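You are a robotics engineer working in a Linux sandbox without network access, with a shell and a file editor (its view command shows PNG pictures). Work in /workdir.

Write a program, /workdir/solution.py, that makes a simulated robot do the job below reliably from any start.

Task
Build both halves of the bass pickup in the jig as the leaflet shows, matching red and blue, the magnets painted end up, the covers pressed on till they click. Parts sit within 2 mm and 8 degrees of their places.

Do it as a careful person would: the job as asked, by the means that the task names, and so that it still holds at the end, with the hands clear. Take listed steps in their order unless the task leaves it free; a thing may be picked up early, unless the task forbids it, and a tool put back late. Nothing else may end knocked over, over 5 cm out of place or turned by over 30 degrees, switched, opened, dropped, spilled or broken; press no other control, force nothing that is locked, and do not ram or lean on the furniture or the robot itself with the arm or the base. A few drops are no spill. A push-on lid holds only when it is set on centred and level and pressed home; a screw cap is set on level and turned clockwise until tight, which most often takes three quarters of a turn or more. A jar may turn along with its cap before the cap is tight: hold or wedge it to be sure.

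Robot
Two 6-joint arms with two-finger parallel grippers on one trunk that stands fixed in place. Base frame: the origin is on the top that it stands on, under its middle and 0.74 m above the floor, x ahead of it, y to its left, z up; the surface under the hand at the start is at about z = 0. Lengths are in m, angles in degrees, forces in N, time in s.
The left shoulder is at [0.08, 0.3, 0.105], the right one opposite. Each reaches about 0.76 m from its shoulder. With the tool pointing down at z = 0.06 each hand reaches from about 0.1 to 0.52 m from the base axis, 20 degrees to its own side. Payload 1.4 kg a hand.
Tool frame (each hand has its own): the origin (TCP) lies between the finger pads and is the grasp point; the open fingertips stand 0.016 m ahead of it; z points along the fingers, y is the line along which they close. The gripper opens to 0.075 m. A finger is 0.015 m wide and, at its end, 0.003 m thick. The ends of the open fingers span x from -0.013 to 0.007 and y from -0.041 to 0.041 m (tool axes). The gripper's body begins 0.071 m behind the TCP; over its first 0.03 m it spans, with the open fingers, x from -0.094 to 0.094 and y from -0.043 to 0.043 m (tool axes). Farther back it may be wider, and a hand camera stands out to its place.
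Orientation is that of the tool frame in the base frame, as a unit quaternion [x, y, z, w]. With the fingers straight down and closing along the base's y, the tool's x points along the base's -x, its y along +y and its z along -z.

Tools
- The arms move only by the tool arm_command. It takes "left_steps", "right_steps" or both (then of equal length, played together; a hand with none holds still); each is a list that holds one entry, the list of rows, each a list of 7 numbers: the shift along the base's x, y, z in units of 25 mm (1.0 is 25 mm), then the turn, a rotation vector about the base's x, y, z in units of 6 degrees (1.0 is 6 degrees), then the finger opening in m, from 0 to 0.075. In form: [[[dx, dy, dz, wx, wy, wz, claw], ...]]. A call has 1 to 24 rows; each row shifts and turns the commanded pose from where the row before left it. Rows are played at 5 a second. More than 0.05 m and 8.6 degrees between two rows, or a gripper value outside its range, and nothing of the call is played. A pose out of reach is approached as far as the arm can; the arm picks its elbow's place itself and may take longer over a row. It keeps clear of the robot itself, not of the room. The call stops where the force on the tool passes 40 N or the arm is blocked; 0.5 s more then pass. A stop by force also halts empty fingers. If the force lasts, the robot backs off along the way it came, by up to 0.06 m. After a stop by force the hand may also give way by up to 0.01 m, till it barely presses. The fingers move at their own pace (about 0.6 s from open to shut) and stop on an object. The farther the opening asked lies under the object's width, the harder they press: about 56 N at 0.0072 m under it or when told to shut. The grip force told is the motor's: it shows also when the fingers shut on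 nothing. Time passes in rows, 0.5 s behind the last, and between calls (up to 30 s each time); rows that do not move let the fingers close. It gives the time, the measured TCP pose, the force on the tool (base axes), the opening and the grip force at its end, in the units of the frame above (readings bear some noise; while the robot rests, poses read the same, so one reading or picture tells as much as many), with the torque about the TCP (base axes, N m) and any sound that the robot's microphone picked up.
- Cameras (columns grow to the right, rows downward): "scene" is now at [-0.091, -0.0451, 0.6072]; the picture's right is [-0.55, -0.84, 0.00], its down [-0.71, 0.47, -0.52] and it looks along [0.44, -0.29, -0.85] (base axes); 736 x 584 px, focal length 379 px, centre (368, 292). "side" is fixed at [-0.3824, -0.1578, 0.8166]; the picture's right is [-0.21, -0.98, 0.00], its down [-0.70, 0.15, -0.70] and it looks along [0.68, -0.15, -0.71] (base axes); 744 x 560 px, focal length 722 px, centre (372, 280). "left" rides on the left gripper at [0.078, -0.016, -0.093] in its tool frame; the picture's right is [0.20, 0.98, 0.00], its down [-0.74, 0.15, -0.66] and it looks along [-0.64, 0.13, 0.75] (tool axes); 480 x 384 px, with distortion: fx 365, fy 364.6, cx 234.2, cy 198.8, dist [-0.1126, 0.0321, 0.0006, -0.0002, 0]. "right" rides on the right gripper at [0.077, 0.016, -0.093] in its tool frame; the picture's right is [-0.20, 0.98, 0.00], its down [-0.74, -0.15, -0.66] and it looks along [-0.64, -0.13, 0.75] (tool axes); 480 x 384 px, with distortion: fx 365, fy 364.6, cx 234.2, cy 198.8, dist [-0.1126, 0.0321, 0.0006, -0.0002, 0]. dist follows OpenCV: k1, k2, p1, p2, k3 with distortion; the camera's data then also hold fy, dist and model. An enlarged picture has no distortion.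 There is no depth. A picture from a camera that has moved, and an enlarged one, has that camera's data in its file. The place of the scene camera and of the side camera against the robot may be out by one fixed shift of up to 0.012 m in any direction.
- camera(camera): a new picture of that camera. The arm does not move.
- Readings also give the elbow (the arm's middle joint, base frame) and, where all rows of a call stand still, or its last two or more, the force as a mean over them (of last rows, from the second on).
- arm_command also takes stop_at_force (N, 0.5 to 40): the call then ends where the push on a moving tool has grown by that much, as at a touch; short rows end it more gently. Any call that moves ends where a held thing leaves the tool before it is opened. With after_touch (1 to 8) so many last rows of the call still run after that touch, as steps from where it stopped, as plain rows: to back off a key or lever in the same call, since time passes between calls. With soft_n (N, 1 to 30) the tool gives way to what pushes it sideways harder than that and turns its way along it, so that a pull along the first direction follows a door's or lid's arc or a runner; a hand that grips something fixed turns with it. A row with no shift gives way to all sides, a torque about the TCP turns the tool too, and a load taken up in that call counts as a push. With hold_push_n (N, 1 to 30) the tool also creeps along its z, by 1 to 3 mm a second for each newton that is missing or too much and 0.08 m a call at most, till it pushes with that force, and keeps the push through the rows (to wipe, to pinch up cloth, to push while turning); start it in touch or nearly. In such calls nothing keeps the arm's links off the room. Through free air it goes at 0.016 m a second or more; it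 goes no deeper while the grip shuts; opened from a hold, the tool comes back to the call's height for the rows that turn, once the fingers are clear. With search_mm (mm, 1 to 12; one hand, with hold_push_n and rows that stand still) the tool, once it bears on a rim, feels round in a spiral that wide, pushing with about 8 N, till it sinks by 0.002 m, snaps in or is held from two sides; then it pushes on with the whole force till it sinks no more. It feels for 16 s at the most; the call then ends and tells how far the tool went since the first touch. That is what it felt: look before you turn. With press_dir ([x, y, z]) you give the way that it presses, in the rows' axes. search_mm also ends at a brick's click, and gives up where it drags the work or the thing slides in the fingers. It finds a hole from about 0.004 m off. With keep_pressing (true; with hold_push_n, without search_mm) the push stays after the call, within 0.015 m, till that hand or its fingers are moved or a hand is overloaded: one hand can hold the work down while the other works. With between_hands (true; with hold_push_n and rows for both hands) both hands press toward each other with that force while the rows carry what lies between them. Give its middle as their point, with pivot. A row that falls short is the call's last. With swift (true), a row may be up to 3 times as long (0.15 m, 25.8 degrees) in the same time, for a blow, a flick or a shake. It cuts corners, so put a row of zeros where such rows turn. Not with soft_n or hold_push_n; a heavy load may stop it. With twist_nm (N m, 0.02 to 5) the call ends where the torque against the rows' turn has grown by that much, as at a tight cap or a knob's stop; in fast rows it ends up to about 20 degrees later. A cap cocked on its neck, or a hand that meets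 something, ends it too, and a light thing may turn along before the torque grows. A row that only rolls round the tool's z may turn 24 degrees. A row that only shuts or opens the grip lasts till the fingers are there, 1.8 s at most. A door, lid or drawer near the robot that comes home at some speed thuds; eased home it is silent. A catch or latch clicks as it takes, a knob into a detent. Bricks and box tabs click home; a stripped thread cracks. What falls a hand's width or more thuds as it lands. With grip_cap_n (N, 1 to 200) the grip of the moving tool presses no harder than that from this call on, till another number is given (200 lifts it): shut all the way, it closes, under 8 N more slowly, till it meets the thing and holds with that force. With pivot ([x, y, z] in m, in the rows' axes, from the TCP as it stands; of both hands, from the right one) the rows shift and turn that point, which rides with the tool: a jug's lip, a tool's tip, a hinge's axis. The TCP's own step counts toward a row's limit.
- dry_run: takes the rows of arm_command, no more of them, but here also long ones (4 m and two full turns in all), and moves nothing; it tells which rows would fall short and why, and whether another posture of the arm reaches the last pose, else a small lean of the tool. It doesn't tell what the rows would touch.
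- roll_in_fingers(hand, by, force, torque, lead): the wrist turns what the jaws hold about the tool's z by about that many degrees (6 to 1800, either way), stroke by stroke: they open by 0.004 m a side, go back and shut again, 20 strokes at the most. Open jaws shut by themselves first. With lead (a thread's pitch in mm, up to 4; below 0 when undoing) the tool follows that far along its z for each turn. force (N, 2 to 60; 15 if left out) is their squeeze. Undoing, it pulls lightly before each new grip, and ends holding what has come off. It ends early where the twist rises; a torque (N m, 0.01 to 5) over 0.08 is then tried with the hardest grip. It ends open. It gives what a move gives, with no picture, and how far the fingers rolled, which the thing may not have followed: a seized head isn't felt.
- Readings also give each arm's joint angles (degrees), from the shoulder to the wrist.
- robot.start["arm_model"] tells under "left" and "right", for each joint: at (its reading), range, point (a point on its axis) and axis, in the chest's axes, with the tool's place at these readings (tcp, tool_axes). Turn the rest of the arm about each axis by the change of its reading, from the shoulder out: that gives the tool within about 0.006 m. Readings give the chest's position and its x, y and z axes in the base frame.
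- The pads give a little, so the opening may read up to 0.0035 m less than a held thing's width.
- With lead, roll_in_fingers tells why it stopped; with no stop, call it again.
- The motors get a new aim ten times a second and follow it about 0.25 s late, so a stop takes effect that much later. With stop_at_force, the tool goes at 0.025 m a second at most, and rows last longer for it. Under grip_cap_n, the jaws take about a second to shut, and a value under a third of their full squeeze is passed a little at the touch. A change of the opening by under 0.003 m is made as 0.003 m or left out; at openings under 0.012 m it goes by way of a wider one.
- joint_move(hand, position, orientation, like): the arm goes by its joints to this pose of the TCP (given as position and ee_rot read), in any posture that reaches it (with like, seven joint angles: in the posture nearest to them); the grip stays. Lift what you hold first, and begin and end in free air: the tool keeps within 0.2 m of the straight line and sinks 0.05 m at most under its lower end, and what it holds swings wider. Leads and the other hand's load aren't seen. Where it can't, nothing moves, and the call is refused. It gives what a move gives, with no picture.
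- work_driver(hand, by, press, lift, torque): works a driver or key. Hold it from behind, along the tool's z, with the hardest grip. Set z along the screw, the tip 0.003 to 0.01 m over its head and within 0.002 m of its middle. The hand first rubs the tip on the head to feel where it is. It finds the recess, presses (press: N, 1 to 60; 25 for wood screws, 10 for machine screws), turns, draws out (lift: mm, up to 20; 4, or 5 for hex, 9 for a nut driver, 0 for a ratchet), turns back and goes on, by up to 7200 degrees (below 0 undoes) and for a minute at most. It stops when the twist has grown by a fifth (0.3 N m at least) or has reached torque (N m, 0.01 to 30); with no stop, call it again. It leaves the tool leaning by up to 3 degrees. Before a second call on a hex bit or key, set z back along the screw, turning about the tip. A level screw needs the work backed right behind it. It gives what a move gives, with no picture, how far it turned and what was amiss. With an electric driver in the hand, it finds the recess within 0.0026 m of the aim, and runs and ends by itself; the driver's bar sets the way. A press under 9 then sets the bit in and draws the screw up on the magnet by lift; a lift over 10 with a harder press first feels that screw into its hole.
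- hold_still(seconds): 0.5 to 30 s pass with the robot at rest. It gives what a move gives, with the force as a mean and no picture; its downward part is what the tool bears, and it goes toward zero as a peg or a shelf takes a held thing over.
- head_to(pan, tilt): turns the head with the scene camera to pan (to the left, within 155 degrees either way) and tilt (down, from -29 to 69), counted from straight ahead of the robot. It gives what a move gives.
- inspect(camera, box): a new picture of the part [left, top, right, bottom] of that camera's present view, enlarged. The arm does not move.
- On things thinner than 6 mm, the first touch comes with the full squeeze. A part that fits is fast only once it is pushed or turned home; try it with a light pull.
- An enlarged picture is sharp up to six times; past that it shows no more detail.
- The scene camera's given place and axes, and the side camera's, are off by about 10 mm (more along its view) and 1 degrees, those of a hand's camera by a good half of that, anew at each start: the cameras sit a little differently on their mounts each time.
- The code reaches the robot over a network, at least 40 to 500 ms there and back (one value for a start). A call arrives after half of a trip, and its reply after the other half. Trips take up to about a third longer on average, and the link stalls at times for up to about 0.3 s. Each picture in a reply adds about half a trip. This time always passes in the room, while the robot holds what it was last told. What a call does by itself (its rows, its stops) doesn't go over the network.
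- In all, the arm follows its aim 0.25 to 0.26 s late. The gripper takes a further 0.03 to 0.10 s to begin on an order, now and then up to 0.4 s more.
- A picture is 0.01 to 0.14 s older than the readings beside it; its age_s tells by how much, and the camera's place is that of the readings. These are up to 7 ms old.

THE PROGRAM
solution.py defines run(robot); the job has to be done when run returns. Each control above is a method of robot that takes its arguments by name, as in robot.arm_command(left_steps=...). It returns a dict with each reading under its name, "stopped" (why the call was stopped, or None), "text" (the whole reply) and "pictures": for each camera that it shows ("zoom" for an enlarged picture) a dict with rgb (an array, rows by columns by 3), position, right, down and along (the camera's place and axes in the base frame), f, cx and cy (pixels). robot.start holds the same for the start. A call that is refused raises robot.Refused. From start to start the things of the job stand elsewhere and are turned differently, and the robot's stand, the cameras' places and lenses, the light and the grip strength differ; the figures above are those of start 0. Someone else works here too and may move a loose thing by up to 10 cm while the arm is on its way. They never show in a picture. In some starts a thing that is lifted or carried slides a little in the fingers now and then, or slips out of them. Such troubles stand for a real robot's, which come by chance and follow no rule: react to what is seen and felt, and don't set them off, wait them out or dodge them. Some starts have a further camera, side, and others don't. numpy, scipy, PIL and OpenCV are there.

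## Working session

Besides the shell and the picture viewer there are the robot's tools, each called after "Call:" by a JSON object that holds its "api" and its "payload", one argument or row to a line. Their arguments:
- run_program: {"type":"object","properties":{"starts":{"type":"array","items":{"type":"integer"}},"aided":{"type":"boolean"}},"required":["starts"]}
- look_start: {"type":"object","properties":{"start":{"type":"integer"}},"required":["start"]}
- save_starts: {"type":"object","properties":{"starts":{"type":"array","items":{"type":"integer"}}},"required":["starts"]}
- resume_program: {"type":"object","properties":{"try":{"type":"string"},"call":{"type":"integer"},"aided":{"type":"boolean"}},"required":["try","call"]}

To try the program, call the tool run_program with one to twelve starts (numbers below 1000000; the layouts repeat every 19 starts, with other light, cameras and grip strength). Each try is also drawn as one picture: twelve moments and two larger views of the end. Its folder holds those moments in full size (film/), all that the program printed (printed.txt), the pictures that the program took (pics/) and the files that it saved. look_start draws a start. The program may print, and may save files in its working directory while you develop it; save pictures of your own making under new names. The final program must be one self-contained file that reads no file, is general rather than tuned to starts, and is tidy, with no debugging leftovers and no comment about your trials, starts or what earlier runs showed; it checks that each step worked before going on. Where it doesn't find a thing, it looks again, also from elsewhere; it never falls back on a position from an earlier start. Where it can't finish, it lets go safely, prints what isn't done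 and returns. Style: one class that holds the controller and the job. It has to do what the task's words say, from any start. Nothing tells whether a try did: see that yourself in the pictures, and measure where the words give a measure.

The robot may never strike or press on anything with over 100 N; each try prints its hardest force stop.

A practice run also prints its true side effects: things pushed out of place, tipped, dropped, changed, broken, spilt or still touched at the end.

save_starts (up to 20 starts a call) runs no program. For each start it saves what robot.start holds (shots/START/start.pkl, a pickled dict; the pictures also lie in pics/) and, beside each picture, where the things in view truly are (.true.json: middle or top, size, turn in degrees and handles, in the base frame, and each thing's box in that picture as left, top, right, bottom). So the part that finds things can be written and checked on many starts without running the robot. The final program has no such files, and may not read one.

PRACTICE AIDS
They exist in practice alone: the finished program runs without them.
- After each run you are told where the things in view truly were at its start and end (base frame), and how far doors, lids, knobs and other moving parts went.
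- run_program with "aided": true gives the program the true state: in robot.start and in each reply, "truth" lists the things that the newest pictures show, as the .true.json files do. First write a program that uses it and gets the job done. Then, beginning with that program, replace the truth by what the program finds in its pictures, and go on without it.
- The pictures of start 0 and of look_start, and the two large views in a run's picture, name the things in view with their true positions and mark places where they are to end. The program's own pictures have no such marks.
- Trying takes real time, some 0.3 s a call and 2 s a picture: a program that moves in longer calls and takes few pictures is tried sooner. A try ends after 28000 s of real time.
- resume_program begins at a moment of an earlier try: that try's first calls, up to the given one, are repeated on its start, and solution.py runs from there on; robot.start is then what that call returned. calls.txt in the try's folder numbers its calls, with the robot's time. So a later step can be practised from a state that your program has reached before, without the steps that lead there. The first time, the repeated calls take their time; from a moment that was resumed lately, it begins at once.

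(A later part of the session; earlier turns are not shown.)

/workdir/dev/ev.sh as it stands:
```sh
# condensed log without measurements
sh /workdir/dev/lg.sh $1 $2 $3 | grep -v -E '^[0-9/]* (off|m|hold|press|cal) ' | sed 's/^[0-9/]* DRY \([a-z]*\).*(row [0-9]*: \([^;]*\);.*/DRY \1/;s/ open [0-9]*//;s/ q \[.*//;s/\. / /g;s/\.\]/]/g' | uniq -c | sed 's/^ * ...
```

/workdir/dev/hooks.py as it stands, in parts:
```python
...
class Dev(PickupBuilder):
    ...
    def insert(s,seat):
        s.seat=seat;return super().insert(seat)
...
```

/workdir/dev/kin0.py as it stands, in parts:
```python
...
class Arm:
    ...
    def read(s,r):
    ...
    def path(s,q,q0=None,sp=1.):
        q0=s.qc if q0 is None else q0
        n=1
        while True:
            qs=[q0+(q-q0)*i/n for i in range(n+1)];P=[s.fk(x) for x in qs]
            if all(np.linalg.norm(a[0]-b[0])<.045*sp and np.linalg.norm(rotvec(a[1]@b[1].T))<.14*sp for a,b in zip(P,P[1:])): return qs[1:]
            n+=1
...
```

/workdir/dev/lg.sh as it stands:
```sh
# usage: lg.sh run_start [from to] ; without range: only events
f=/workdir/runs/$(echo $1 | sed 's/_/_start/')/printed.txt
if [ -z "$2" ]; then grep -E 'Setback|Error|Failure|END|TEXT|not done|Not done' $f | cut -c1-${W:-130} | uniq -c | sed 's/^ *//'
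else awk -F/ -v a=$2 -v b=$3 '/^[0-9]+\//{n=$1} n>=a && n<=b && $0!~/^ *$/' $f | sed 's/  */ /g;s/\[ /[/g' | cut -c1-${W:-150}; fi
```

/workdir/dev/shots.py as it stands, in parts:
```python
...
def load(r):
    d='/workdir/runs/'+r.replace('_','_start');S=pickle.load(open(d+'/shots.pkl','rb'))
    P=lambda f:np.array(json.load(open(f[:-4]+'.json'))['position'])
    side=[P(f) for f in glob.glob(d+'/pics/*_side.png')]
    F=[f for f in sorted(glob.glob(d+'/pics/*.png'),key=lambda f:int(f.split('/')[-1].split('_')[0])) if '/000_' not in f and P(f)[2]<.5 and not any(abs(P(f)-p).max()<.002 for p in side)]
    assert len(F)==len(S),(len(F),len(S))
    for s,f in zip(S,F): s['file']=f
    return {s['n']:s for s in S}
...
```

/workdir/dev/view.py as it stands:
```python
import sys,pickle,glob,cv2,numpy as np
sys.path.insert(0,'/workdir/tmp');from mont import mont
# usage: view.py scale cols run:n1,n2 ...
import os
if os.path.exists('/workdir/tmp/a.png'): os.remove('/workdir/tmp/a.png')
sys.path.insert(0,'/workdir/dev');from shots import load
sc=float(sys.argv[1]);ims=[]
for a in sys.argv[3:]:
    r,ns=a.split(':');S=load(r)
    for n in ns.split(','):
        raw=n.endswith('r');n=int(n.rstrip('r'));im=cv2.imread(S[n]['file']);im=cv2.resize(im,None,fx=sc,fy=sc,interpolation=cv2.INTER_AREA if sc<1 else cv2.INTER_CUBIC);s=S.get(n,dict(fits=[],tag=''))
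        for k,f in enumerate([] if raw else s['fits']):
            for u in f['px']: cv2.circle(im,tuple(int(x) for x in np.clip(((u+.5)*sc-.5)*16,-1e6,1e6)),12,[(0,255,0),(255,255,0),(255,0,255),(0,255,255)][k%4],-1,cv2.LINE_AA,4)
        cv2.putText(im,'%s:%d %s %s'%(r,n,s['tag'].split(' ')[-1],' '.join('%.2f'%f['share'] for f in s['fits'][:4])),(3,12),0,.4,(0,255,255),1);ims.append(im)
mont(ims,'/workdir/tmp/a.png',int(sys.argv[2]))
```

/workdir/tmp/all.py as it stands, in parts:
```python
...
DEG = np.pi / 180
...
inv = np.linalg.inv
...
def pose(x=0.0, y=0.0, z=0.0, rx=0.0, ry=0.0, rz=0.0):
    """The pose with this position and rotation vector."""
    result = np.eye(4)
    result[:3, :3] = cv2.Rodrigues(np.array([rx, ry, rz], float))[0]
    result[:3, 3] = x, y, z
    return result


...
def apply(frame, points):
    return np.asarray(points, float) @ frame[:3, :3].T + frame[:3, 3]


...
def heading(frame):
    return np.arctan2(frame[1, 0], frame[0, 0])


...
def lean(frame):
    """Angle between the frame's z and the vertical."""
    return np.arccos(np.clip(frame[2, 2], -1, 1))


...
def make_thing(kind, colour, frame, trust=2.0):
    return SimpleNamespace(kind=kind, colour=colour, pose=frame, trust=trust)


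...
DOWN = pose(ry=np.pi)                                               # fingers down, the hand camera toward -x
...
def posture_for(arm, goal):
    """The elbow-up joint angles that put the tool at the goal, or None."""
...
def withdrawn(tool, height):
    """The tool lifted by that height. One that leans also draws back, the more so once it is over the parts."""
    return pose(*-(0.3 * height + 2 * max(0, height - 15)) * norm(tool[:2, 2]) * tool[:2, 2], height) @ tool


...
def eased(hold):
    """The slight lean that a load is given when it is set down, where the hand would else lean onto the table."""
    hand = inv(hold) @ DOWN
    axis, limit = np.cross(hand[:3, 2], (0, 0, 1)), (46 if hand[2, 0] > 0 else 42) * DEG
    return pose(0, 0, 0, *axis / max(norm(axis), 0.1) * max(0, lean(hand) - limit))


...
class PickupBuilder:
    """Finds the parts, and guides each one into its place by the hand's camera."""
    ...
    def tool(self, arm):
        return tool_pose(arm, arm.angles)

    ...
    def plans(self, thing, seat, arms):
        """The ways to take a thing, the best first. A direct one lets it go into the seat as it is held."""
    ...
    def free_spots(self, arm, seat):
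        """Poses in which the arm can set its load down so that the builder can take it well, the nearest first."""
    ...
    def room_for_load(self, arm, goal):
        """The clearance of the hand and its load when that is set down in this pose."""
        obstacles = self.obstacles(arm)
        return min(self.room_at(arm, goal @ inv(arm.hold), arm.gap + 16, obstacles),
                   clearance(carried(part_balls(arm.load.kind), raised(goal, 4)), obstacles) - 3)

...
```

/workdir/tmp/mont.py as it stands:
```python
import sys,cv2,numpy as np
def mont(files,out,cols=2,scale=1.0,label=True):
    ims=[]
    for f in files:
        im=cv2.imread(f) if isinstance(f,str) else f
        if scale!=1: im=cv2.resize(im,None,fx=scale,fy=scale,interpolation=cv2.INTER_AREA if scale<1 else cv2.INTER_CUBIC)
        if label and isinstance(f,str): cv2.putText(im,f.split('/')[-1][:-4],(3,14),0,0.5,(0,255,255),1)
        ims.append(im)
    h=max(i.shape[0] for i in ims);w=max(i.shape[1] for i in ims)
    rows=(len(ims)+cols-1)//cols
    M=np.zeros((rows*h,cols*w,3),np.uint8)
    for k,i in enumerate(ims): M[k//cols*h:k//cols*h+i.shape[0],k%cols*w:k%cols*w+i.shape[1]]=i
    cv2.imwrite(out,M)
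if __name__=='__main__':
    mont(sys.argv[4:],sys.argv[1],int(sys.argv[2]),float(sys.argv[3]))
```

View /workdir/runs/028_start928/film.png

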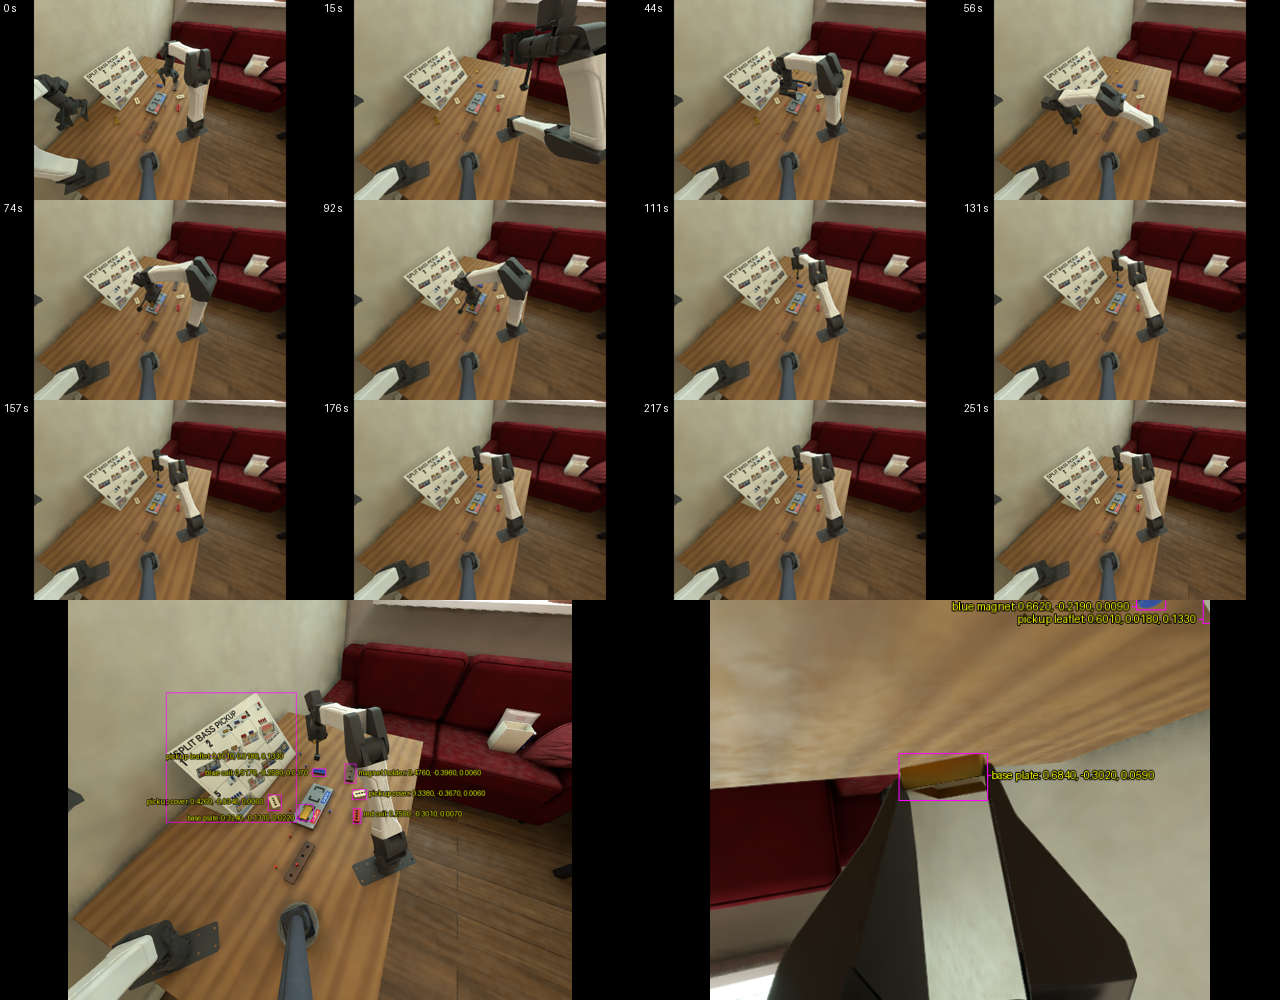

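```bash
cd /workdir && sh dev/lg.sh 028_928 60 104; echo; sh dev/lg.sh 027_187 55 110 | head -30; cat src/d_arm.py; cat dev/tools.py dev/shots.py dev/ed.py
```

```text
62/96 CHECK 0.77 0.90 0.90 [0.4 -0. -0.4 -0. -0.1 0. ] [-0.2 0.3 0. 0. 0. -0.1] true [324, -131, 18, 18] 135.0 0
62/96 INSTALL plate blue
64/104 hover plate [724.5 -311.1 0. ] right RELAY tilt 47 open 52 cost 64 q [2. 49. 57. 28. 101. 10.]
66/104 reloc 0.54 0.84 [-1.1 10.6 3.7 0. 0. -0.2] pla z 3.7 true [735, -313, 0, 0] -12.0 0
68/111 off [3.3 -0.7 11.3] straight
71/116 reloc 0.91 0.39 [-1.3 -0.8 1.2 0. 0. 0.1] pla z 4.9 true [735, -313, 0, 0] -12.0 0
77/134 off [3.8 -0.4 7.7] nudge
Setback: the fingers missed the plate
82/144 off [-8.4 -0.8 -23.7] rise
84/148 off [-2.5 -2.8 -8. ] travel
84/148 hover plate [724.8 -321.2 4.9] right RELAY tilt 47 open 52 cost 70 q [1. 48. 59. 28. 100. 9.]
86/148 reloc 0.83 0.36 [1.2 1.3 -2.2 0. 0. 0.1] pla z 2.7 true [735, -313, 0, 0] -12.0 0
88/155 off [-3.6 -1.6 -9.2] straight
92/160 reloc 0.89 0.36 [1. 0.6 0.7 0. 0. -0.2] pla z 3.4 true [735, -313, 0, 0] -12.0 0
101/176 hold 0.85 [-0.2 0.1 0.5 0. -0.6 -0.6] gap 29.4
Setback: there is no room to set the plate down

56/94 off [-11.5 1.6 -20.5] rise
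57/94 hold 0.92 [-1.2 -0. 0.4 0.4 -0.9 -0.3] gap 29.4
61/102 hold 0.94 [-0.2 -0.1 0.3 0.2 -0.1 -0.2] gap 29.4
62/102 found _pla(256,135,0|1.5)
68/116 touch 1 steps -1.9 F [-0.8 -0.4 2.4] lean 47 load 1.5
70/120 put down [262.7 60.7 0. ]
72/124 hover plate [262.7 60.7 0. ] right direct tilt 0 open 52 cost 0 q [53. 37. 70. 74. 90. 54.]
74/124 reloc 0.82 [0.5 -0.1 2.3 0. 0. 0.1] pla z 2.3 true [258, 38, 0, 0] -1.0 0
77/129 reloc 0.78 [-0.6 -0. -2.1 0. 0. 0.3] pla z 0.2 true [258, 38, 0, 0] -1.0 0
89/147 hold 0.86 [-0.8 0. -1.5 -0.4 -0.9 0.5] gap 29.4
89/147 m 0.86 0.82 [-5.1 -0.6 36.4 -0.6 1.4 -0.3] F [0.7 0.6 0.2] true [328, -134, 54, 55] -45.0 1
92/152 m 0.82 0.85 [-1.6 -1.4 8.3 -0.3 0.3 -0.3] F [0.8 -0.2 0.2] true [326, -131, 27, 27] -45.0 1
94/153 m 0.85 0.85 [-0.8 -1.8 8.5 -0.3 0.1 -0.3] F [0.3 0.4 -1.6] true [326, -131, 27, 27] -45.0 1
101/163 m 0.81 0.76 [-0.6 0.5 -0.5 0.1 -0.6 -0. ] F [1.3 0.8 1.9] true [324, -132, 18, 19] -45.0 1
104/167 CHECK 0.77 0.81 0.88 [-0.9 0.1 0.9 0.3 -2.2 0.1] [-0.4 -0.3 0. 0. 0. -0.1] true [324, -132, 18, 18] -45.0 0
104/167 INSTALL plate blue
106/172 hover plate [244.9 129.4 0. ] right direct tilt 10 open 52 cost 6 q [64. 44. 56. 75. 98. 49.]
108/172 reloc 0.85 [-0.2 0.1 0.5 0. 0. -0.2] pla z 4.6 true [241, 109, 0, 0] -167.0 0


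# ---------------------------------------------------------------- the arm's mechanics

JOINTS = [0, 1, 3, 4, 5, 6]                                         # the readings list one fixed joint too
FINE_JOINTS = [1, 3, 4, 5]
DEAD_BAND = np.array([0.62, 1.4, 1.2, 1.0, 1.05, 1.0]) * DEG        # how far a joint trails its command
GEAR_GIVE = np.array([0.0, 0.05, 0.03, 0.18, 0.2, 0.08])            # link against motor, per lead of the command
STIFFNESS = np.array([80, 80, 80, 10, 10, 10]) * 1000.0             # N mm a radian
BASE_PLAY = 0.2 * DEG
DOWN = pose(ry=np.pi)                                               # fingers down, the hand camera toward -x
READY = np.radians([0, 10, 105, 65, 90, 0])
PARKED = np.radians([0, -35, 85, 70, 90, 0])


def make_arm(start, name):
    """An arm's model and state.

    Its angles are the true ones: the motors' less their play, plus the offset. The shift takes
    its own readings into the frame in which the things are noted.
    """
    model, chest = start["arm_model"][name], np.round(start["chest position"], 3)
    axes = np.array(model["axis"])[JOINTS]
    angles = np.radians(model["at"])[JOINTS]
    tool = pose(*(model["tcp"] + chest) * 1000, *Rotation.from_matrix(np.transpose(model["tool_axes"])).as_rotvec())
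    lens = make_view(start["pictures"][name])
    return SimpleNamespace(
        name=name, axes=axes / norm(axes, axis=1, keepdims=True), tool=tool, zero=angles,
        points=(np.array(model["point"])[JOINTS] + chest) * 1000, limits=np.radians(model["range"])[JOINTS],
        lens=lens, mount=inv(tool) @ lens.pose, mount_share=0.5,
        motors=angles, angles=angles, command=angles, offset=np.zeros(6), shift=np.zeros(3), sightings=None,
        lag={1: DEAD_BAND.copy(), -1: -DEAD_BAND}, opening=75.0, gap=75.0, load=None, hold=None)


def links(arm, angles):
    """How each link has moved from the model's posture."""
    frames, frame = [], np.eye(4)
    for axis, point, angle in zip(arm.axes, arm.points, angles - arm.zero):
        turn = pose(0, 0, 0, *axis * angle)
        turn[:3, 3] = point - turn[:3, :3] @ point
        frame = frame @ turn
        frames.append(frame)
    return np.array(frames)


def tool_pose(arm, angles):
    return links(arm, angles)[-1] @ arm.tool


def jacobian(arm, frames, point):
    """The shift of a point on the hand, and the hand's turn, for each joint."""
    axes = np.einsum("nij,nj->ni", frames[:, :3, :3], arm.axes)
    pivots = np.einsum("nij,nj->ni", frames[:, :3, :3], arm.points) + frames[:, :3, 3]
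    return np.vstack([np.cross(axes, point - pivots).T, axes.T])


def solve(arm, goal, angles, margin=5 * DEG):
    """The joint angles near the given ones that put the tool at the goal, or None."""
    low, high = arm.limits.T + arm.offset + [[margin], [-margin]]
    low[2] = 20 * DEG + margin      # the elbow stays bent
    for _ in range(25):
        frames = links(arm, angles)
        tool = frames[-1] @ arm.tool
        miss = np.r_[goal[:3, 3] - tool[:3, 3], coordinates(goal @ inv(tool))[3:]] * LEVER
        if norm(miss) < 0.01:
            return angles
        slope = jacobian(arm, frames, tool[:3, 3]) * LEVER[:, None]
        step = np.linalg.solve(slope.T @ slope + np.eye(6), slope.T @ miss)
        angles, before = np.clip(angles + step * min(1, 0.6 / np.abs(step).max()), low, high), angles
        if np.abs(angles - before).max() < 0.02 * np.abs(step).max():
            break
    return None


def motor_angles(arm, reply):
    """The joint readings, sharpened with the finer reading of the tool's pose."""
    angles = np.radians(reply[arm.name + "_joint angles"])[JOINTS]
    frames = links(arm, angles)
    tool = frames[-1] @ arm.tool
    read = pose(*np.array(reply[arm.name + "_position"]) * 1000 + arm.shift,
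                *Rotation.from_quat(reply[arm.name + "_ee_rot"]).as_rotvec())
    miss = np.r_[read[:3, 3] - tool[:3, 3], coordinates(read @ inv(tool))[3:]]
    weight = np.repeat([1 / 0.1, 1 / 8e-4], 3)
    slope = np.vstack([jacobian(arm, frames, tool[:3, 3]) * weight[:, None], np.eye(6) / 6e-4])
    return angles + np.linalg.lstsq(slope, np.r_[miss * weight, np.zeros(6)], rcond=None)[0]


def fit_arm(arm, jig):
    """Finds the joint offsets and the shift with which all the arm's sightings show the jig in this pose."""
    spread = np.r_[np.radians([2, 0.7, 0.7, 2, 2, 2]), 30, 30, 3]

    def misses(values):
        into_jig = inv(jig) @ pose(*values[6:] - arm.shift)
        seen = [coordinates(into_jig @ tool_pose(arm, angles + values[:6]) @ arm.mount @ sighted)
                for angles, sighted in arm.sightings]
        return np.r_[values / spread, np.ravel(seen * LEVER / 0.75)]

    offset, shift = np.split(least_squares(misses, np.r_[arm.offset, arm.shift], x_scale=spread).x, [6])
    arm.points, arm.tool = arm.points + shift - arm.shift, pose(*shift - arm.shift) @ arm.tool
    arm.angles, arm.offset, arm.shift = arm.angles + offset - arm.offset, offset, shift


def gear_play(lead):
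    """How far the links trail the motors while the commands lead these by so much."""
    play = GEAR_GIVE * np.clip(lead, -2 * DEAD_BAND, 2 * DEAD_BAND)
    play[0] = BASE_PLAY * np.tanh(lead[0] / (0.15 * DEG))
    return play


def posture_for(arm, goal):
    """The elbow-up joint angles that put the tool at the goal, or None."""
    outward = goal[:2, 3] - arm.points[0, :2]
    if norm(outward) > 700:
        return None
    bearing = np.arctan2(outward[1], outward[0])
    roll = wrap(heading(goal @ DOWN) - bearing)
    return solve(arm, goal, np.r_[bearing / arm.axes[0, 2], np.radians([25, 95, 60, 90]), roll / arm.axes[5, 2]])


def postures_round(angles, leeway):
    """Postures that the commands may pass through while they lead the joints to these angles."""
    return [angles + leeway * DEAD_BAND * (swing, lift, bend, bend, 0, 0) for bend, swing, lift in product((1, -1), repeat=3)]


def is_parked(arm):
    return np.abs(arm.angles - PARKED).max() < 8 * DEG


def straight_path(arm, angles, goal):
    """Postures that take the tool to the goal on a straight line, or None."""
    origin = tool_pose(arm, angles)
    way, path = coordinates(inv(origin) @ goal), [angles]
    for share in np.linspace(0, 1, int(norm(way * LEVER) / 12) + 2)[1:]:
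        path.append(solve(arm, origin @ pose(*way * share), path[-1], margin=3 * DEG))
        if path[-1] is None:
            return None
    return path[1:]


def withdrawn(tool, height):
    """The tool lifted by that height. One that leans also draws back, the more so once it is over the parts."""
    return pose(*-(0.3 * height + 2 * max(0, height - 15)) * norm(tool[:2, 2]) * tool[:2, 2], height) @ tool


def rising_path(arm, angles, height):
    """Postures that withdraw the tool by that height, or None."""
    tool, path = tool_pose(arm, angles), [angles]
    for step in np.linspace(0, height, 5)[1:]:
        path.append(solve(arm, withdrawn(tool, step), path[-1], margin=3 * DEG))
        if path[-1] is None:
            return None
    return path


def level_path(arm, angles, goal):
    """Postures that turn all joints evenly to the goal's while the tool's height changes evenly."""
    first, last = tool_pose(arm, angles)[2, 3], tool_pose(arm, goal)[2, 3]
    path = []
    for share in np.linspace(0, 1, int(np.abs(goal - angles).max() / (3 * DEG)) + 2)[1:]:
        between = angles + share * (goal - angles)
        tool = tool_pose(arm, between)
        level = solve(arm, raised(tool, first + share * (last - first) - tool[2, 3]), between, margin=3 * DEG)
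        path.append((between, level))
    even, levelled = zip(*path)
    return list(even if max(first, last) > 180 or any(level is None for level in levelled) else levelled)


def arm_balls(arm, angles):
    """Balls along the upper arm, the forearm and the wrist."""
    shoulder, elbow, wrist, knuckle = (apply(frame, point) for frame, point
                                       in zip(links(arm, angles)[1:5], arm.points[1:5]))
    centres = np.vstack([np.linspace(shoulder, elbow, 5)[3:], np.linspace(elbow, wrist, 6)[1:], knuckle])
    return np.c_[centres, np.full(len(centres), 38)]


def carried(balls, frame):
    return np.c_[apply(frame, balls[:, :3]), balls[:, 3]]


def balls_at(arm, angles, gap):
    """Balls that fill the arm and its hand in that posture."""
    return np.vstack([arm_balls(arm, angles), carried(hand_balls(gap, arm.mount[:3, 3]), tool_pose(arm, angles))])


def clearance(balls, obstacles):
    """The least gap between these balls and these convex bodies."""
    return min((outside(body, balls[:, :3]) - balls[:, 3]).min() for body in obstacles)


def column(foot, head, radius):
    """The planes of a round column between two points."""
    ring = [(radius * np.cos(angle), radius * np.sin(angle), 0) for angle in np.arange(12) * np.pi / 6]
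    return planes(np.vstack([np.add(ring, foot), np.add(ring, head)]))


def trunk_bodies(origin, arms):
    """The head's post, and the arms' pedestals with their foot plates."""
    post = (((0, 0, 0), (0, 0, 40), 60), ((0, 0, 40), (-10, 0, 95), 41), ((-20, 0, 90), (-160, 0, 600), 26))
    feet = [arm.points[0] * (1, 1, 0) for arm in arms]
    return ([column(origin + foot, origin + head, radius) for foot, head, radius in post]
            + [column(foot, foot + (0, 0, 165), 56) for foot in feet] + [planes(foot + box(36, 100, 0, 20)) for foot in feet])


def grown(body, margin):
    return body - [0, 0, 0, margin]
import sys,glob,pickle,json,os
sys.path[:0]=['/workdir/tmp','/workdir/dev']
from mont import mont
_s=''.join(open(_f).read() for _f in sorted(glob.glob('/workdir/src/[a-y]_*.py')));open('/workdir/tmp/all.py','w').write(_s);exec(compile(_s,'/workdir/tmp/all.py','exec'))
np.set_printoptions(precision=2,suppress=True,linewidth=200)
U=np.array([1,1,1,1/DEG,1/DEG,1/DEG])
def drawv(view,items,s=1,blockers=(),crop=None):
    im=cv2.resize(np.clip(view.rgb[:,:,::-1],0,255).astype(np.uint8),None,fx=s,fy=s,interpolation=cv2.INTER_CUBIC)
    cols=[(0,255,0),(255,255,0),(255,0,255),(0,255,255)];al=[]
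    for k,(T,model) in enumerate(items):
        P=apply(T,model(inv(T)[:3,3])[:,:3]);P=P[~hidden(P,blockers)]
        for u in project(view,P):
            cv2.circle(im,tuple(int(x) for x in ((u+.5)*s-.5)*16),12,cols[k%4],-1,cv2.LINE_AA,4);al.append(u*s)
    if crop:
        c=np.clip(np.mean(al,0)-np.array(crop)/2,0,np.array(im.shape[1::-1])-crop).astype(int);im=im[c[1]:c[1]+crop[1],c[0]:c[0]+crop[0]].copy()
    return im
def shape_fit(groups,model,d,keys,reps=3,spread=(50,50,50,.3,.3,.3)):
    """groups: list of dict(items=[(view,arg)],T,anchor); model(eye,d,arg)"""
    from scipy.optimize._numdiff import approx_derivative
    d=dict(d);nk=len(keys)
    for rep in range(reps):
        obs=[]
        for gi,g in enumerate(groups):
            eye=inv(g['T'])[:3,3]
            for v,arg in g['items']:
                e,vis=model(eye,d,arg);e=moved(e,g['T']);px,ac,ok=find_edges(v,e,max(2,(reps-rep)*2))
                obs.append((gi,v,arg,eye,px,ac,ok&vis&in_picture(v,project(v,e[:,:3]))))
        def res(x):
            dd=dict(d,**dict(zip(keys,x)));r=[];Ts=[g['T']@pose(*x[nk+6*i:][:6]/[1,1,1,100,100,100]) for i,g in enumerate(groups)]
            for gi,v,arg,eye,px,ac,ok in obs: r.append(((project(v,apply(Ts[gi],model(eye,dd,arg)[0][:,:3]))-px)*ac).sum(1)[ok])
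            return np.concatenate(r+[coordinates(inv(g['anchor'])@T)/spread*.3 for g,T in zip(groups,Ts)])
        sp=np.zeros((sum(o[-1].sum() for o in obs)+6*len(groups),nk+6*len(groups)));sp[:,:nk]=1;k=0
        for o in obs: sp[k:k+o[-1].sum(),nk+6*o[0]:][:,:6]=1;k+=o[-1].sum()
        for i in range(len(groups)): sp[k+6*i:k+6*i+6,nk+6*i:][:,:6]=1
        jac=lambda x:approx_derivative(res,x,method='2-point',abs_step=1e-4,sparsity=sp).toarray()
        r=least_squares(res,np.r_[[d[k] for k in keys],np.zeros(6*len(groups))],jac=jac,loss='cauchy',f_scale=.5*(reps-rep),max_nfev=15)
        d.update(zip(keys,r.x))
        for i,g in enumerate(groups): g['T']=g['T']@pose(*r.x[nk+6*i:][:6]/[1,1,1,100,100,100])
    print({k:round(float(v),2) for k,v in d.items()},'med',np.median(np.abs(r.fun)).round(3),'inl',(np.abs(r.fun)<.7).mean().round(2))
    return d
def show(s,scale=1.0,crop=None,fits=None):
    v=make_view(s['pic']);v.rgb=s['pic']['rgb']
    im=cv2.resize(v.rgb[:,:,::-1],None,fx=scale,fy=scale,interpolation=cv2.INTER_CUBIC);al=[]
    for k,f in enumerate((s['fits'] if fits is None else fits).values()):
        for u in f['px']:
            cv2.circle(im,tuple(int(x) for x in ((u+.5)*scale-.5)*16),12,[(0,255,0),(255,255,0),(255,0,255),(0,255,255)][k%4],-1,cv2.LINE_AA,4)
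            if k==0: al.append(u*scale)
    if crop:
        c=np.clip((np.mean(al,0) if al else np.array(im.shape[1::-1])/2)-np.array(crop)/2,0,np.array(im.shape[1::-1])-crop).astype(int);im=im[c[1]:c[1]+crop[1],c[0]:c[0]+crop[0]].copy()
    cv2.putText(im,'%.0f %s'%(s['t'],s['tag']),(3,14),0,.5,(0,255,255),1)
    return im
from shots import load,pic
def sview(s):
    v=make_view(pic(s));v.pose=s["cam"];return v
def over(s,items,sc=1.):
    v=make_view(pic(s));v.pose=s['cam'];im=cv2.resize(cv2.imread(s['file']),None,fx=sc,fy=sc)
    for k,t in enumerate(items):
        P=apply(t.pose,edges_of(t)(apply(inv(t.pose),v.pose[:3,3]))[:,:3])
        for u in project(v,apply(inv(v.pose),P)): cv2.circle(im,tuple(int(x) for x in ((u+.5)*sc-.5)*16),12,[(0,255,0),(255,255,0),(255,0,255)][k%3],-1,cv2.LINE_AA,4)
    return im
import glob,pickle,json,cv2,os,numpy as np
def load(r):
    d='/workdir/runs/'+r.replace('_','_start');S=pickle.load(open(d+'/shots.pkl','rb'))
    P=lambda f:np.array(json.load(open(f[:-4]+'.json'))['position'])
    side=[P(f) for f in glob.glob(d+'/pics/*_side.png')]
    F=[f for f in sorted(glob.glob(d+'/pics/*.png'),key=lambda f:int(f.split('/')[-1].split('_')[0])) if '/000_' not in f and P(f)[2]<.5 and not any(abs(P(f)-p).max()<.002 for p in side)]
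    assert len(F)==len(S),(len(F),len(S))
    for s,f in zip(S,F): s['file']=f
    return {s['n']:s for s in S}
def pic(s):
    p=json.load(open(s['file'][:-4]+'.json'));p['rgb']=cv2.imread(s['file'])[:,:,::-1].copy();return p
import sys
def sub(f,*pairs):
    p='/workdir/'+f;s=open(p).read()
    for a,b in zip(pairs[::2],pairs[1::2]):
        assert s.count(a)==1,(f,s.count(a),a[:80])
        s=s.replace(a,b)
    open(p,'w').write(s)
def fn(f,name,new):
    """replace the whole function or method"""
    import re
    p='/workdir/'+f;L=open(p).read().split('\n')
    I=[i for i,l in enumerate(L) if re.match(r'(    )?def %s\('%name,l)];assert len(I)==1,(f,name,I)
    i=I[0];ind=len(L[i])-len(L[i].lstrip());j=i+1
    while j<len(L) and (not L[j].strip() or len(L[j])-len(L[j].lstrip())>ind): j+=1
    while not L[j-1].strip(): j-=1
    new=new.strip('\n')
    if not new:
        while j<len(L)-1 and not L[j].strip(): j+=1
    open(p,'w').write('\n'.join(L[:i]+(new.split('\n') if new else [])+L[j:]))
```

```bash
cd /workdir && cat dev/test_plan.py; grep -E "found|cal" runs/028_start928/printed.txt; ls shots | tr '\n' ' '
```

```text
exec(open('/workdir/dev/tools.py').read())
import time
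st=pickle.load(open(sorted(glob.glob('/workdir/shots/*/start.pkl'))[0],'rb'))
s=PickupBuilder(SimpleNamespace(start=st));s.jig=pose(357.5,-165,rz=-45*DEG)@pose(y=-6.1);s.builder=arm=s.arms[1]
for kind,P in (('plate',pose(728,-313,rz=-12*DEG)),('plate',pose(735,-313,rz=-12*DEG)),('plate',pose(752,-313,3,rz=-12*DEG)),('plate',pose(762,-313,3,rz=168*DEG)),('magnet',pose(720,-285)),('magnet',pose(740,-285)),('magnet',pose(446,-226)),('magnet',pose(444.5,-224.5))):
    t=make_thing(kind,'blue',P);seat=SimpleNamespace(kind=kind,base=None,offset=pose(48,6,20));t0=time.time()
    p=next(s.plans(t,seat,s.arms));T=t.pose@p.tool
    print(kind,P[:2,3],'tilt %.0f'%(lean(T@DOWN)/DEG),'tips',apply(p.tool,(1,0,16)),p.opening,p.direct,'room %.1f'%s.room_at(arm,T,p.opening,s.obstacles(arm)),(posture_for(arm,T)/DEG).round(),'%.1fs'%(time.time()-t0))
20/10  found _hol(154,-56,0|1.7) _hol(465,-398,0|1.3) _cov(327,-368,0|1.7) _cov(417,-35,0|1.7) rcoi(240,-304,0|1.7) bcoi(506,-259,0|1.6) _pla(724,-311,0|1.6) _pla(305,139,0|1.7) rmag(143,-43,6|1.7) rmag(354,-81,0|1.7) rmag(248,-51,0|1.7) rmag(163,20,0|1.6) bmag(478,-407,6|1.8) bmag(651,-219,0|1.8) bmag(559,-214,0|1.7) bmag(291,-217,0|1.7)
24/35  cal right 1 0.94 [-0.2 -0.2 -0.2 -2.4 -0.4  0.4] [-20.9  -1.7  -0.3] [ 81.7  19.1 -93.5]
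27/44  cal right 2 0.94 [-1.2 -0.1 -0.3 -3.  -0.5 -0.6] [-26.1   3.1  -0.1] [ 81.7  19.1 -93.5]
0 1 10 11 12 13 14 15 16 17 18 2 3 4 5 6 7 8 9 
```

```bash
cd /workdir && cat > dev/test_spots.py <<'E'
exec(open('/workdir/dev/tools.py').read())
import time
st=pickle.load(open('/workdir/shots/16/start.pkl','rb'))
s=PickupBuilder(SimpleNamespace(start=st));s.jig=pose(347.5,-166,rz=-45*DEG)@pose(y=-6.1);s.builder=arm=s.arms[1]
arm.offset=np.radians([-1.2,-.1,-.3,-3,-.5,-.6]);sh=np.array([-26.1,3.1,-.1]);arm.points=arm.points+sh;arm.tool=pose(*sh)@arm.tool;arm.shift=sh;arm.mount[:3,3]=81.7,19.1,-93.5
L=[('holder',None,154,-56,-49),('holder',None,465,-398,-37),('cover',None,327,-368,-97),('cover',None,417,-35,5),('coil','red',240,-304,-31),('coil','blue',506,-259,54),('magnet','red',354,-81,0),('magnet','red',248,-51,0),('magnet','red',163,20,0),('magnet','blue',651,-219,0),('magnet','blue',559,-214,0),('magnet','blue',291,-217,0)]
s.loose=[make_thing(k,c,pose(x,y,rz=a*DEG)) for k,c,x,y,a in L];s.tabletop=[t.pose[:2,3] for t in s.loose]+[(724,-311),(305,139)]
s.leaflet=pose(591,18,rz=-46*DEG)@pose(y=-96)
t=make_thing('plate',None,pose(725,-321,3,rz=-12*DEG));seat=SimpleNamespace(kind='plate',base=None,offset=pose(48,6,20))
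p=next(s.plans(t,seat,s.arms));arm.load=t;arm.hold=p.hold;arm.gap=29.4;arm.angles=posture_for(arm,withdrawn(t.pose@p.tool,52))
print(lean(t.pose@p.tool@DOWN)/DEG,apply(p.tool,(1,0,16)))
T=eased(arm.hold)@inv(arm.hold);print('under cam',apply(T@arm.mount,(0,0,-9))[2]-22,arm.limits/DEG)
for r in range(250,600,50):
    q=posture_for(arm,pose(*arm.points[0,:2]+(r,0))@T);print(r,None if q is None else (q/DEG).round())
t0=time.time()
for g in islice(s.free_spots(arm,seat),6): print(g[:2,3],heading(g)/DEG,s.room_for_load(arm,g),time.time()-t0)
print(time.time()-t0)
E
python3 dev/test_spots.py
```

```text
47.00000000000002 [-18.     0.     6.89]
under cam 3.7667127462707484 [[-148.  173.]
 [ -88.  118.]
 [   2.  175.]
 [ -88.   88.]
 [   2.  178.]
 [-118.  118.]]
250 [ -0. -43. 165.  12.  90.  -0.]
300 [ -0. -24. 158.  -0.  90.   0.]
350 [ -0. -10. 149.  -5.  90.   0.]
400 [ -0.   2. 139.  -7.  90.   0.]
450 [ -0.  12. 127.  -5.  90.   0.]
500 [ -0.  21. 115.  -2.  90.   0.]
550 [ -0.  31. 100.   3.  90.   0.]
2.8528645038604736
```

```bash
cd /workdir && for s in 938 944 930; do echo == $s; grep -n -A22 "TEST drop" runs/028_start$s/printed.txt | grep -v -E ' (off|m|hold|press|cal) ' | sed 's/^[0-9]*[-:]//;s/  */ /g' | cut -c1-140 | awk '/TEST drop/{k++;c=0} {c++} k>=2 && c<14'; done
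```

```text
== 938
Setback: TEST drop row 11 at [-43. 6.6 84. ]
263/359 SEARCH
272/374 found rfal(315,-135,34|1.6)
283/401 hover fallen magnet [ 314.5 -134.9 34.3] left RELAY tilt 22 open 30 cost -0 q [ 53. 42. 51. 67. 79. -24.]
284/401 found _cov(365,-217,18|1.2)
285/401 reloc 0.40 0.42 [-0. 0. -0. -0. -0. 0.] fal z 34.3 true [327, -130, 31, 30] -56.0 63
Setback: the fallen magnet is not where it was
291/424 CHECK 0.73 0.95 [ 0.1 -0.1 0. 0. 0. 0. ] true [319, -127, 21, 20] -77.0 0
291/424 INSTALL magnet red
293/430 hover magnet [82.3 90.1 0. ] right direct tilt 0 open 30 cost 0 q [80. 31. 75. 74. 90. 80.]
295/430 reloc 0.88 [-1.3 0.3 0.6 0. 0. -0. ] mag z 0.6 true [94, 94, 0, -1] -2.0 0
298/434 reloc 0.94 [-0.6 -0.3 0.8 0. 0. -0. ] mag z 1.4 true [94, 94, 0, -1] -2.0 0
324/467 CHECK 0.75 0.97 [ 0.6 -0.2 0. 0. 0. -0.3] true [336, -144, 21, 20] -47.0 0
Setback: TEST drop row 12 at [ 59.2 -117.5 88.9]
405/584 SEARCH
408/587 found bfal(323,-300,-2|1.5)
417/612 hover fallen magnet [ 323. -299.6 -1.7] right RELAY tilt 0 open 30 cost 60 q [ 2. 11. 105. 63. 90. 6.]
419/612 reloc 0.35 0.86 [ 0. -1.2 0.4 0. 0. 1.9] fal z 0.4 true [337, -294, -1, -6] 88.0 90
422/618 reloc 0.90 [-1.3 -0.4 0.2 0. 0. -0.1] fal z 0.6 true [337, -294, -1, -6] 88.0 90
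431/632 touch 2 steps -4.1 F [0. 0. 4.9] lean 0 
441/648 touch 2 steps -4.8 F [-0.9 0.6 4.6] lean 1 load 0.8
443/651 put down [ 319.8 -299.9 0. ]
445/655 hover fallen magnet [ 319.8 -299.9 0. ] right RELAY tilt 38 open 30 cost -2 q [-32. 24. 105. 75. 60. 49.]
447/655 reloc 0.40 0.86 [-7.4 -0.6 0.2 0. 0. -1.5] fal z 0.2 true [331, -292, -1, -6] 2.0 90
450/659 reloc 0.85 [-0.8 -0.8 1. 0. 0. -0.1] fal z 1.3 true [331, -292, -1, -6] 2.0 90
453/664 touch 1 steps -1.1 F [-0.2 -2.6 2.4] lean 38 
== 944
Setback: TEST drop row 10 at [-64.8 6.4 83.2]
282/446 SEARCH
314/506 CHECK 0.68 0.97 [ 0.1 0.1 0. 0. 0. -0.5] true [243, -45, 30, 30] 12.0 60
314/506 INSTALL magnet red
316/512 hover magnet [105.8 -85.5 0. ] right direct tilt 0 open 30 cost 0 q [ 64. -12. 126. 66. 90. 64.]
318/512 reloc 0.92 [-1. 0.6 0.4 0. 0. 0. ] mag z 0.4 true [101, -107, 0, -1] -130.0 0
321/517 reloc 0.93 [-0.8 -0.5 0.3 0. 0. -0. ] mag z 0.7 true [101, -107, 0, -1] -130.0 0
341/544 CHECK 0.74 0.87 [ 0.1 -1.3 0. 0. 0. -0.1] true [250, -55, 21, 20] 178.0 0
341/544 INSTALL magnet red
-
Setback: TEST drop row 11 at [30. 6.3 83.8]
482/736 SEARCH
485/740 found bmag(307,-52,18|1.9)
494/771 hover magnet [307.1 -52.7 18. ] right direct tilt 0 open 30 cost 0 q [41. 24. 82. 74. 90. 11.]
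496/771 reloc 0.98 [-1.3 -0.2 -0.7 0. 0. 0. ] mag z 17.3 true [301, -70, 18, 18] 28.0 0
499/776 reloc 0.94 [-0.3 -0.2 0.2 0. 0. 0. ] mag z 17.5 true [301, -70, 18, 18] 28.0 0
525/811 CHECK 0.83 1.00 [-0.2 0.4 0. 0. 0. 0.5] true [308, -116, 21, 20] -17.0 0
525/811 INSTALL magnet blue
527/818 hover magnet [ 360.5 -265.9 6. ] right direct tilt 0 open 30 cost 0 q [ 3. 17. 94. 69. 90. -11.]
529/818 reloc 0.88 [-0.4 0.1 -0.2 0. 0. 0. ] mag z 5.8 true [352, -284, 6, 6] -31.0 0
532/823 reloc 0.83 [ 0.1 0.7 -0.4 0. 0. -0. ] mag z 5.3 true [352, -284, 6, 6] -31.0 0
553/851 CHECK 0.81 1.00 [ 0.1 0.1 0. 0. 0. -0.3] true [316, -125, 21, 20] -76.0 0
553/851 INSTALL magnet blue
== 930
Setback: TEST drop row 12 at [-40.8 6.6 84.4]
408/598 SEARCH
437/626 found bmag(422,-234,35|1.2)
440/648 CHECK 0.67 0.97 [ 0.1 -0.1 0. 0. 0. -0. ] true [328, -135, 21, 20] -71.0 0
440/648 INSTALL magnet red
442/654 hover magnet [113.9 -8.6 0. ] right direct tilt 0 open 30 cost 0 q [ 71. 8. 106. 65. 90. 86.]
444/654 reloc 0.93 [-1. 0.5 2.9 0. 0. -0. ] mag z 2.9 true [103, 7, 0, -1] -139.0 0
447/657 reloc 0.97 [-0.7 -0.3 0.8 0. 0. 0. ] mag z 3.7 true [103, 7, 0, -1] -139.0 0
467/684 CHECK 0.74 1.00 [-0.3 0.1 0. 0. 0. 0.1] true [336, -144, 21, 20] 176.0 0
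467/684 INSTALL magnet blue
470/694 hover magnet [ 451.8 -426.7 6. ] right direct tilt 0 open 30 cost 0 q [ -10. 29. 78. 74. 90. -100.]
471/694 found bmag(452,-253,0|1.6)
472/694 reloc 0.86 [-0.3 -0.5 -0.7 0. 0. -0. ] mag z 5.3 true [446, -404, 6, 6] -23.0 0
Setback: TEST drop row 11 at [31.4 8.3 83.6]
486/715 SEARCH
491/720 found bfal(390,-208,36|1.5)
499/756 hover fallen magnet [ 393.3 -210.6 34.2] right RELAY tilt 16 open 30 cost 60 q [ 19. 13. 94. 66. 105. 64.]
501/756 reloc 0.73 0.29 [ 2. -0.4 1.5 0.1 -8.6 -0.2] fal z 35.1 true [383, -189, 32, 30] -177.0 104
504/767 reloc 0.55 0.22 [-1.1 1.1 -1.2 -0.2 6.5 -0.9] fal z 34.0 true [383, -189, 32, 30] -177.0 104
509/781 touch 1 steps 0.1 F [0.7 0.3 3.3] lean 14 
Setback: the fingers missed the fallen magnet
517/797 hover fallen magnet [ 392. -210.3 35.1] right RELAY tilt 14 open 30 cost 60 q [ 33. 10. 103. 65. 104. -101.]
519/797 reloc 0.62 0.17 [ 0.9 -2.8 -1.1 0. -7.6 2.2] fal z 33.8 true [383, -189, 31, 30] 172.0 111
521/809 hover fallen magnet [ 393.7 -207.9 33.8] right RELAY tilt 12 open 41.0 cost 81 q [ 21. 14. 93. 61. 92. -25.]
523/809 reloc 0.57 0.41 [-1.2 0.3 -1.5 -1.2 -2.6 11.6] fal z 32.5 true [383, -189, 31, 30] 172.0 111
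525/818 hover fallen magnet [ 394.4 -209. 32.5] right RELAY tilt 45 open 30 cost -0 q [ 40. -2. 116. 50. 133. 67.]
```

```bash
cd /workdir && python3 dev/view.py 0.55 3 028_938:272,285,291r 028_944:286r,314r 028_930:501,504,519 028_946:1300r 2>&1 | tail -1; python3 - <<'E'
import sys;sys.path.insert(0,'dev')
from shots import load
for r,a,b in (('028_944',282,315),('028_946',640,760),('028_941',300,400)):
    S=load(r);print(r,[(n,s['tag'].split()[-1][:7]) for n,s in S.items() if a<=n<=b])
E
```

```text
KeyError: 1300
028_944 [(285, 'jig_vie'), (286, 'jig_vie'), (287, 'jig_vie'), (290, 'jig_vie'), (291, 'jig_vie'), (292, 'jig_vie'), (314, 'seated_')]
028_946 [(640, 'measure'), (644, 'measure'), (647, 'seated_'), (649, 'press'), (664, 'aim'), (665, 'relocat'), (670, 'jig_vie'), (671, 'jig_vie'), (672, 'jig_vie'), (675, 'jig_vie'), (676, 'jig_vie'), (677, 'jig_vie'), (742, 'hand_vi'), (745, 'hand_vi'), (748, 'hand_vi'), (751, 'aim'), (752, 'relocat'), (757, 'aim'), (758, 'relocat')]
028_941 [(302, 'relocat'), (309, 'measure'), (310, 'measure'), (312, 'measure'), (318, 'measure'), (323, 'measure'), (326, 'seated_'), (329, 'aim'), (330, 'relocat'), (336, 'seated_'), (339, 'jig_vie'), (340, 'jig_vie'), (341, 'jig_vie'), (344, 'jig_vie'), (345, 'jig_vie'), (346, 'jig_vie')]
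```

```bash
cd /workdir && python3 dev/view.py 0.55 3 028_938:272r,285,291r 028_944:286r,314r 028_930:501 028_946:752 028_941:330,339r 2>&1 | tail -1
```

```text
(no output)
```

View /workdir/tmp/a.png

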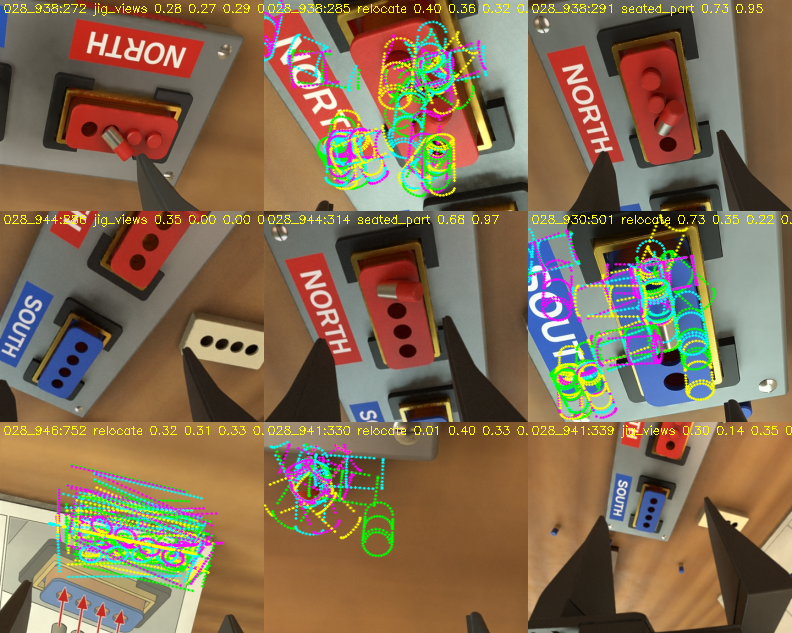

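```bash
cd /workdir && sh dev/ev.sh 028_941 190 345 | cut -c1-130 | grep -v -E "INSTALL" | head -40; sh dev/ev.sh 028_930 525 640 | cut -c1-130| head -30; python3 dev/view.py 0.7 3 028_941:330r 028_930:501r,504r,519r,523r,491r
```

```text
193/257 CHECK 0.90 0.89 1.00 [1.7 -0.3 -1.9 0.6 -0.7 0.1] [-0.3 -0.4 0 0 0 0.2] true [391, -199, 21, 21] -45.0 0
196/268 hover magnet [236.6 -32.5 6 ] right direct tilt 0 cost 0
198/268 reloc 0.84 [-1 -1.6 1.8 0 0 0 ] mag z 7.8 true [212, -35, 6, 6] -13.0 0
201/272 reloc 0.86 [-0.1 -0.7 0.2 0 0 -0 ] mag z 8.0 true [212, -35, 6, 6] -13.0 0
216/292 CHECK 1.00 0.95 [-0.1 0.1 0 0 0 -0.1] true [311, -119, 21, 20] -58.0 0
218/299 hover magnet [452.4 -2.9 0 ] right direct tilt 0 cost 0
220/299 reloc 0.93 [-0.4 1.9 0.2 0 0 -0 ] mag z 0.2 true [425, -4, 0, -1] 105.0 0
223/304 reloc 0.93 [-1.2 0.4 0.6 0 0 0 ] mag z 0.9 true [425, -4, 0, -1] 105.0 0
Setback: TEST drop row 21 at [-56.5 8.8 86.9]
234/324 SEARCH
265/385 hover magnet [346.4 90 0 ] right direct tilt 0 cost 0
267/385 reloc 0.93 [-0.6 1.3 1.7 0 0 0 ] mag z 1.7 true [317, 83, 0, -1] -72.0 0
270/389 reloc 0.92 [-0.8 -0.1 0.5 0 0 0 ] mag z 2.1 true [317, 83, 0, -1] -72.0 0
295/424 CHECK 0.89 1.00 [0.6 0.1 0 0 0 -0.3] true [318, -128, 21, 20] 60.0 0
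297/430 hover magnet [98.7 -75.7 0 ] right direct tilt 0 cost 0
299/430 reloc 0.90 [-1.5 -0 1.7 0 0 0 ] mag z 1.7 true [75, -79, 0, -1] 3.0 0
302/434 reloc 0.87 [-1 -0.8 0.4 0 0 -0 ] mag z 2.1 true [75, -79, 0, -1] 3.0 0
326/464 CHECK 0.84 0.91 [0.1 0.1 0 0 0 -0.1] true [326, -136, 21, 20] -45.0 0
328/472 hover magnet [364.1 -54.7 0 ] right direct tilt 0 cost 0
330/472 reloc 0.01 0.43 [0 0 0 0 0 0] mag z 0.0 true [346, -86, -1, -1] 64.0 138
Setback: the magnet is not where it was
336/483 CHECK 0.69 1.00 None true [326, -136, 21, 20] -45.0 0
336/483 SEARCH
525/818 hover fallen magnet [394.4 -209 32.5] right RELAY tilt 45 cost -0
527/818 reloc 0.57 0.56 [5.2 -0.8 1.4 0.4 -3.8 -10.4] fal z 33.5 true [383, -189, 31, 30] 172.0 111
530/831 reloc 0.59 0.39 [2.9 0.5 -0.7 0 0 -4.5] fal z 32.8 true [383, -189, 31, 30] 172.0 111
533/843 touch 1 steps -0.2 F [-2.4 -2.3 1.7] lean 41 
Setback: the fingers missed the fallen magnet
541/860 hover fallen magnet [388 -203.8 33.3] right RELAY tilt 0 cost 60
543/860 reloc 0.51 0.58 [-0 0 0 0 0 0] fal z 33.3 true [383, -189, 31, 30] 170.0 111
Setback: the fallen magnet is not where it was
548/879 hover magnet [456 -246.5 -2 ] right direct tilt 0 cost 32
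550/879 reloc 0.97 [-2.4 -1.4 1 0 0 0 ] mag z -1.0 true [446, -226, 0, -1] -162.0 0
553/882 reloc 0.98 [-0.2 0.4 0.1 0 0 -0 ] mag z -0.9 true [446, -226, 0, -1] -162.0 0
```

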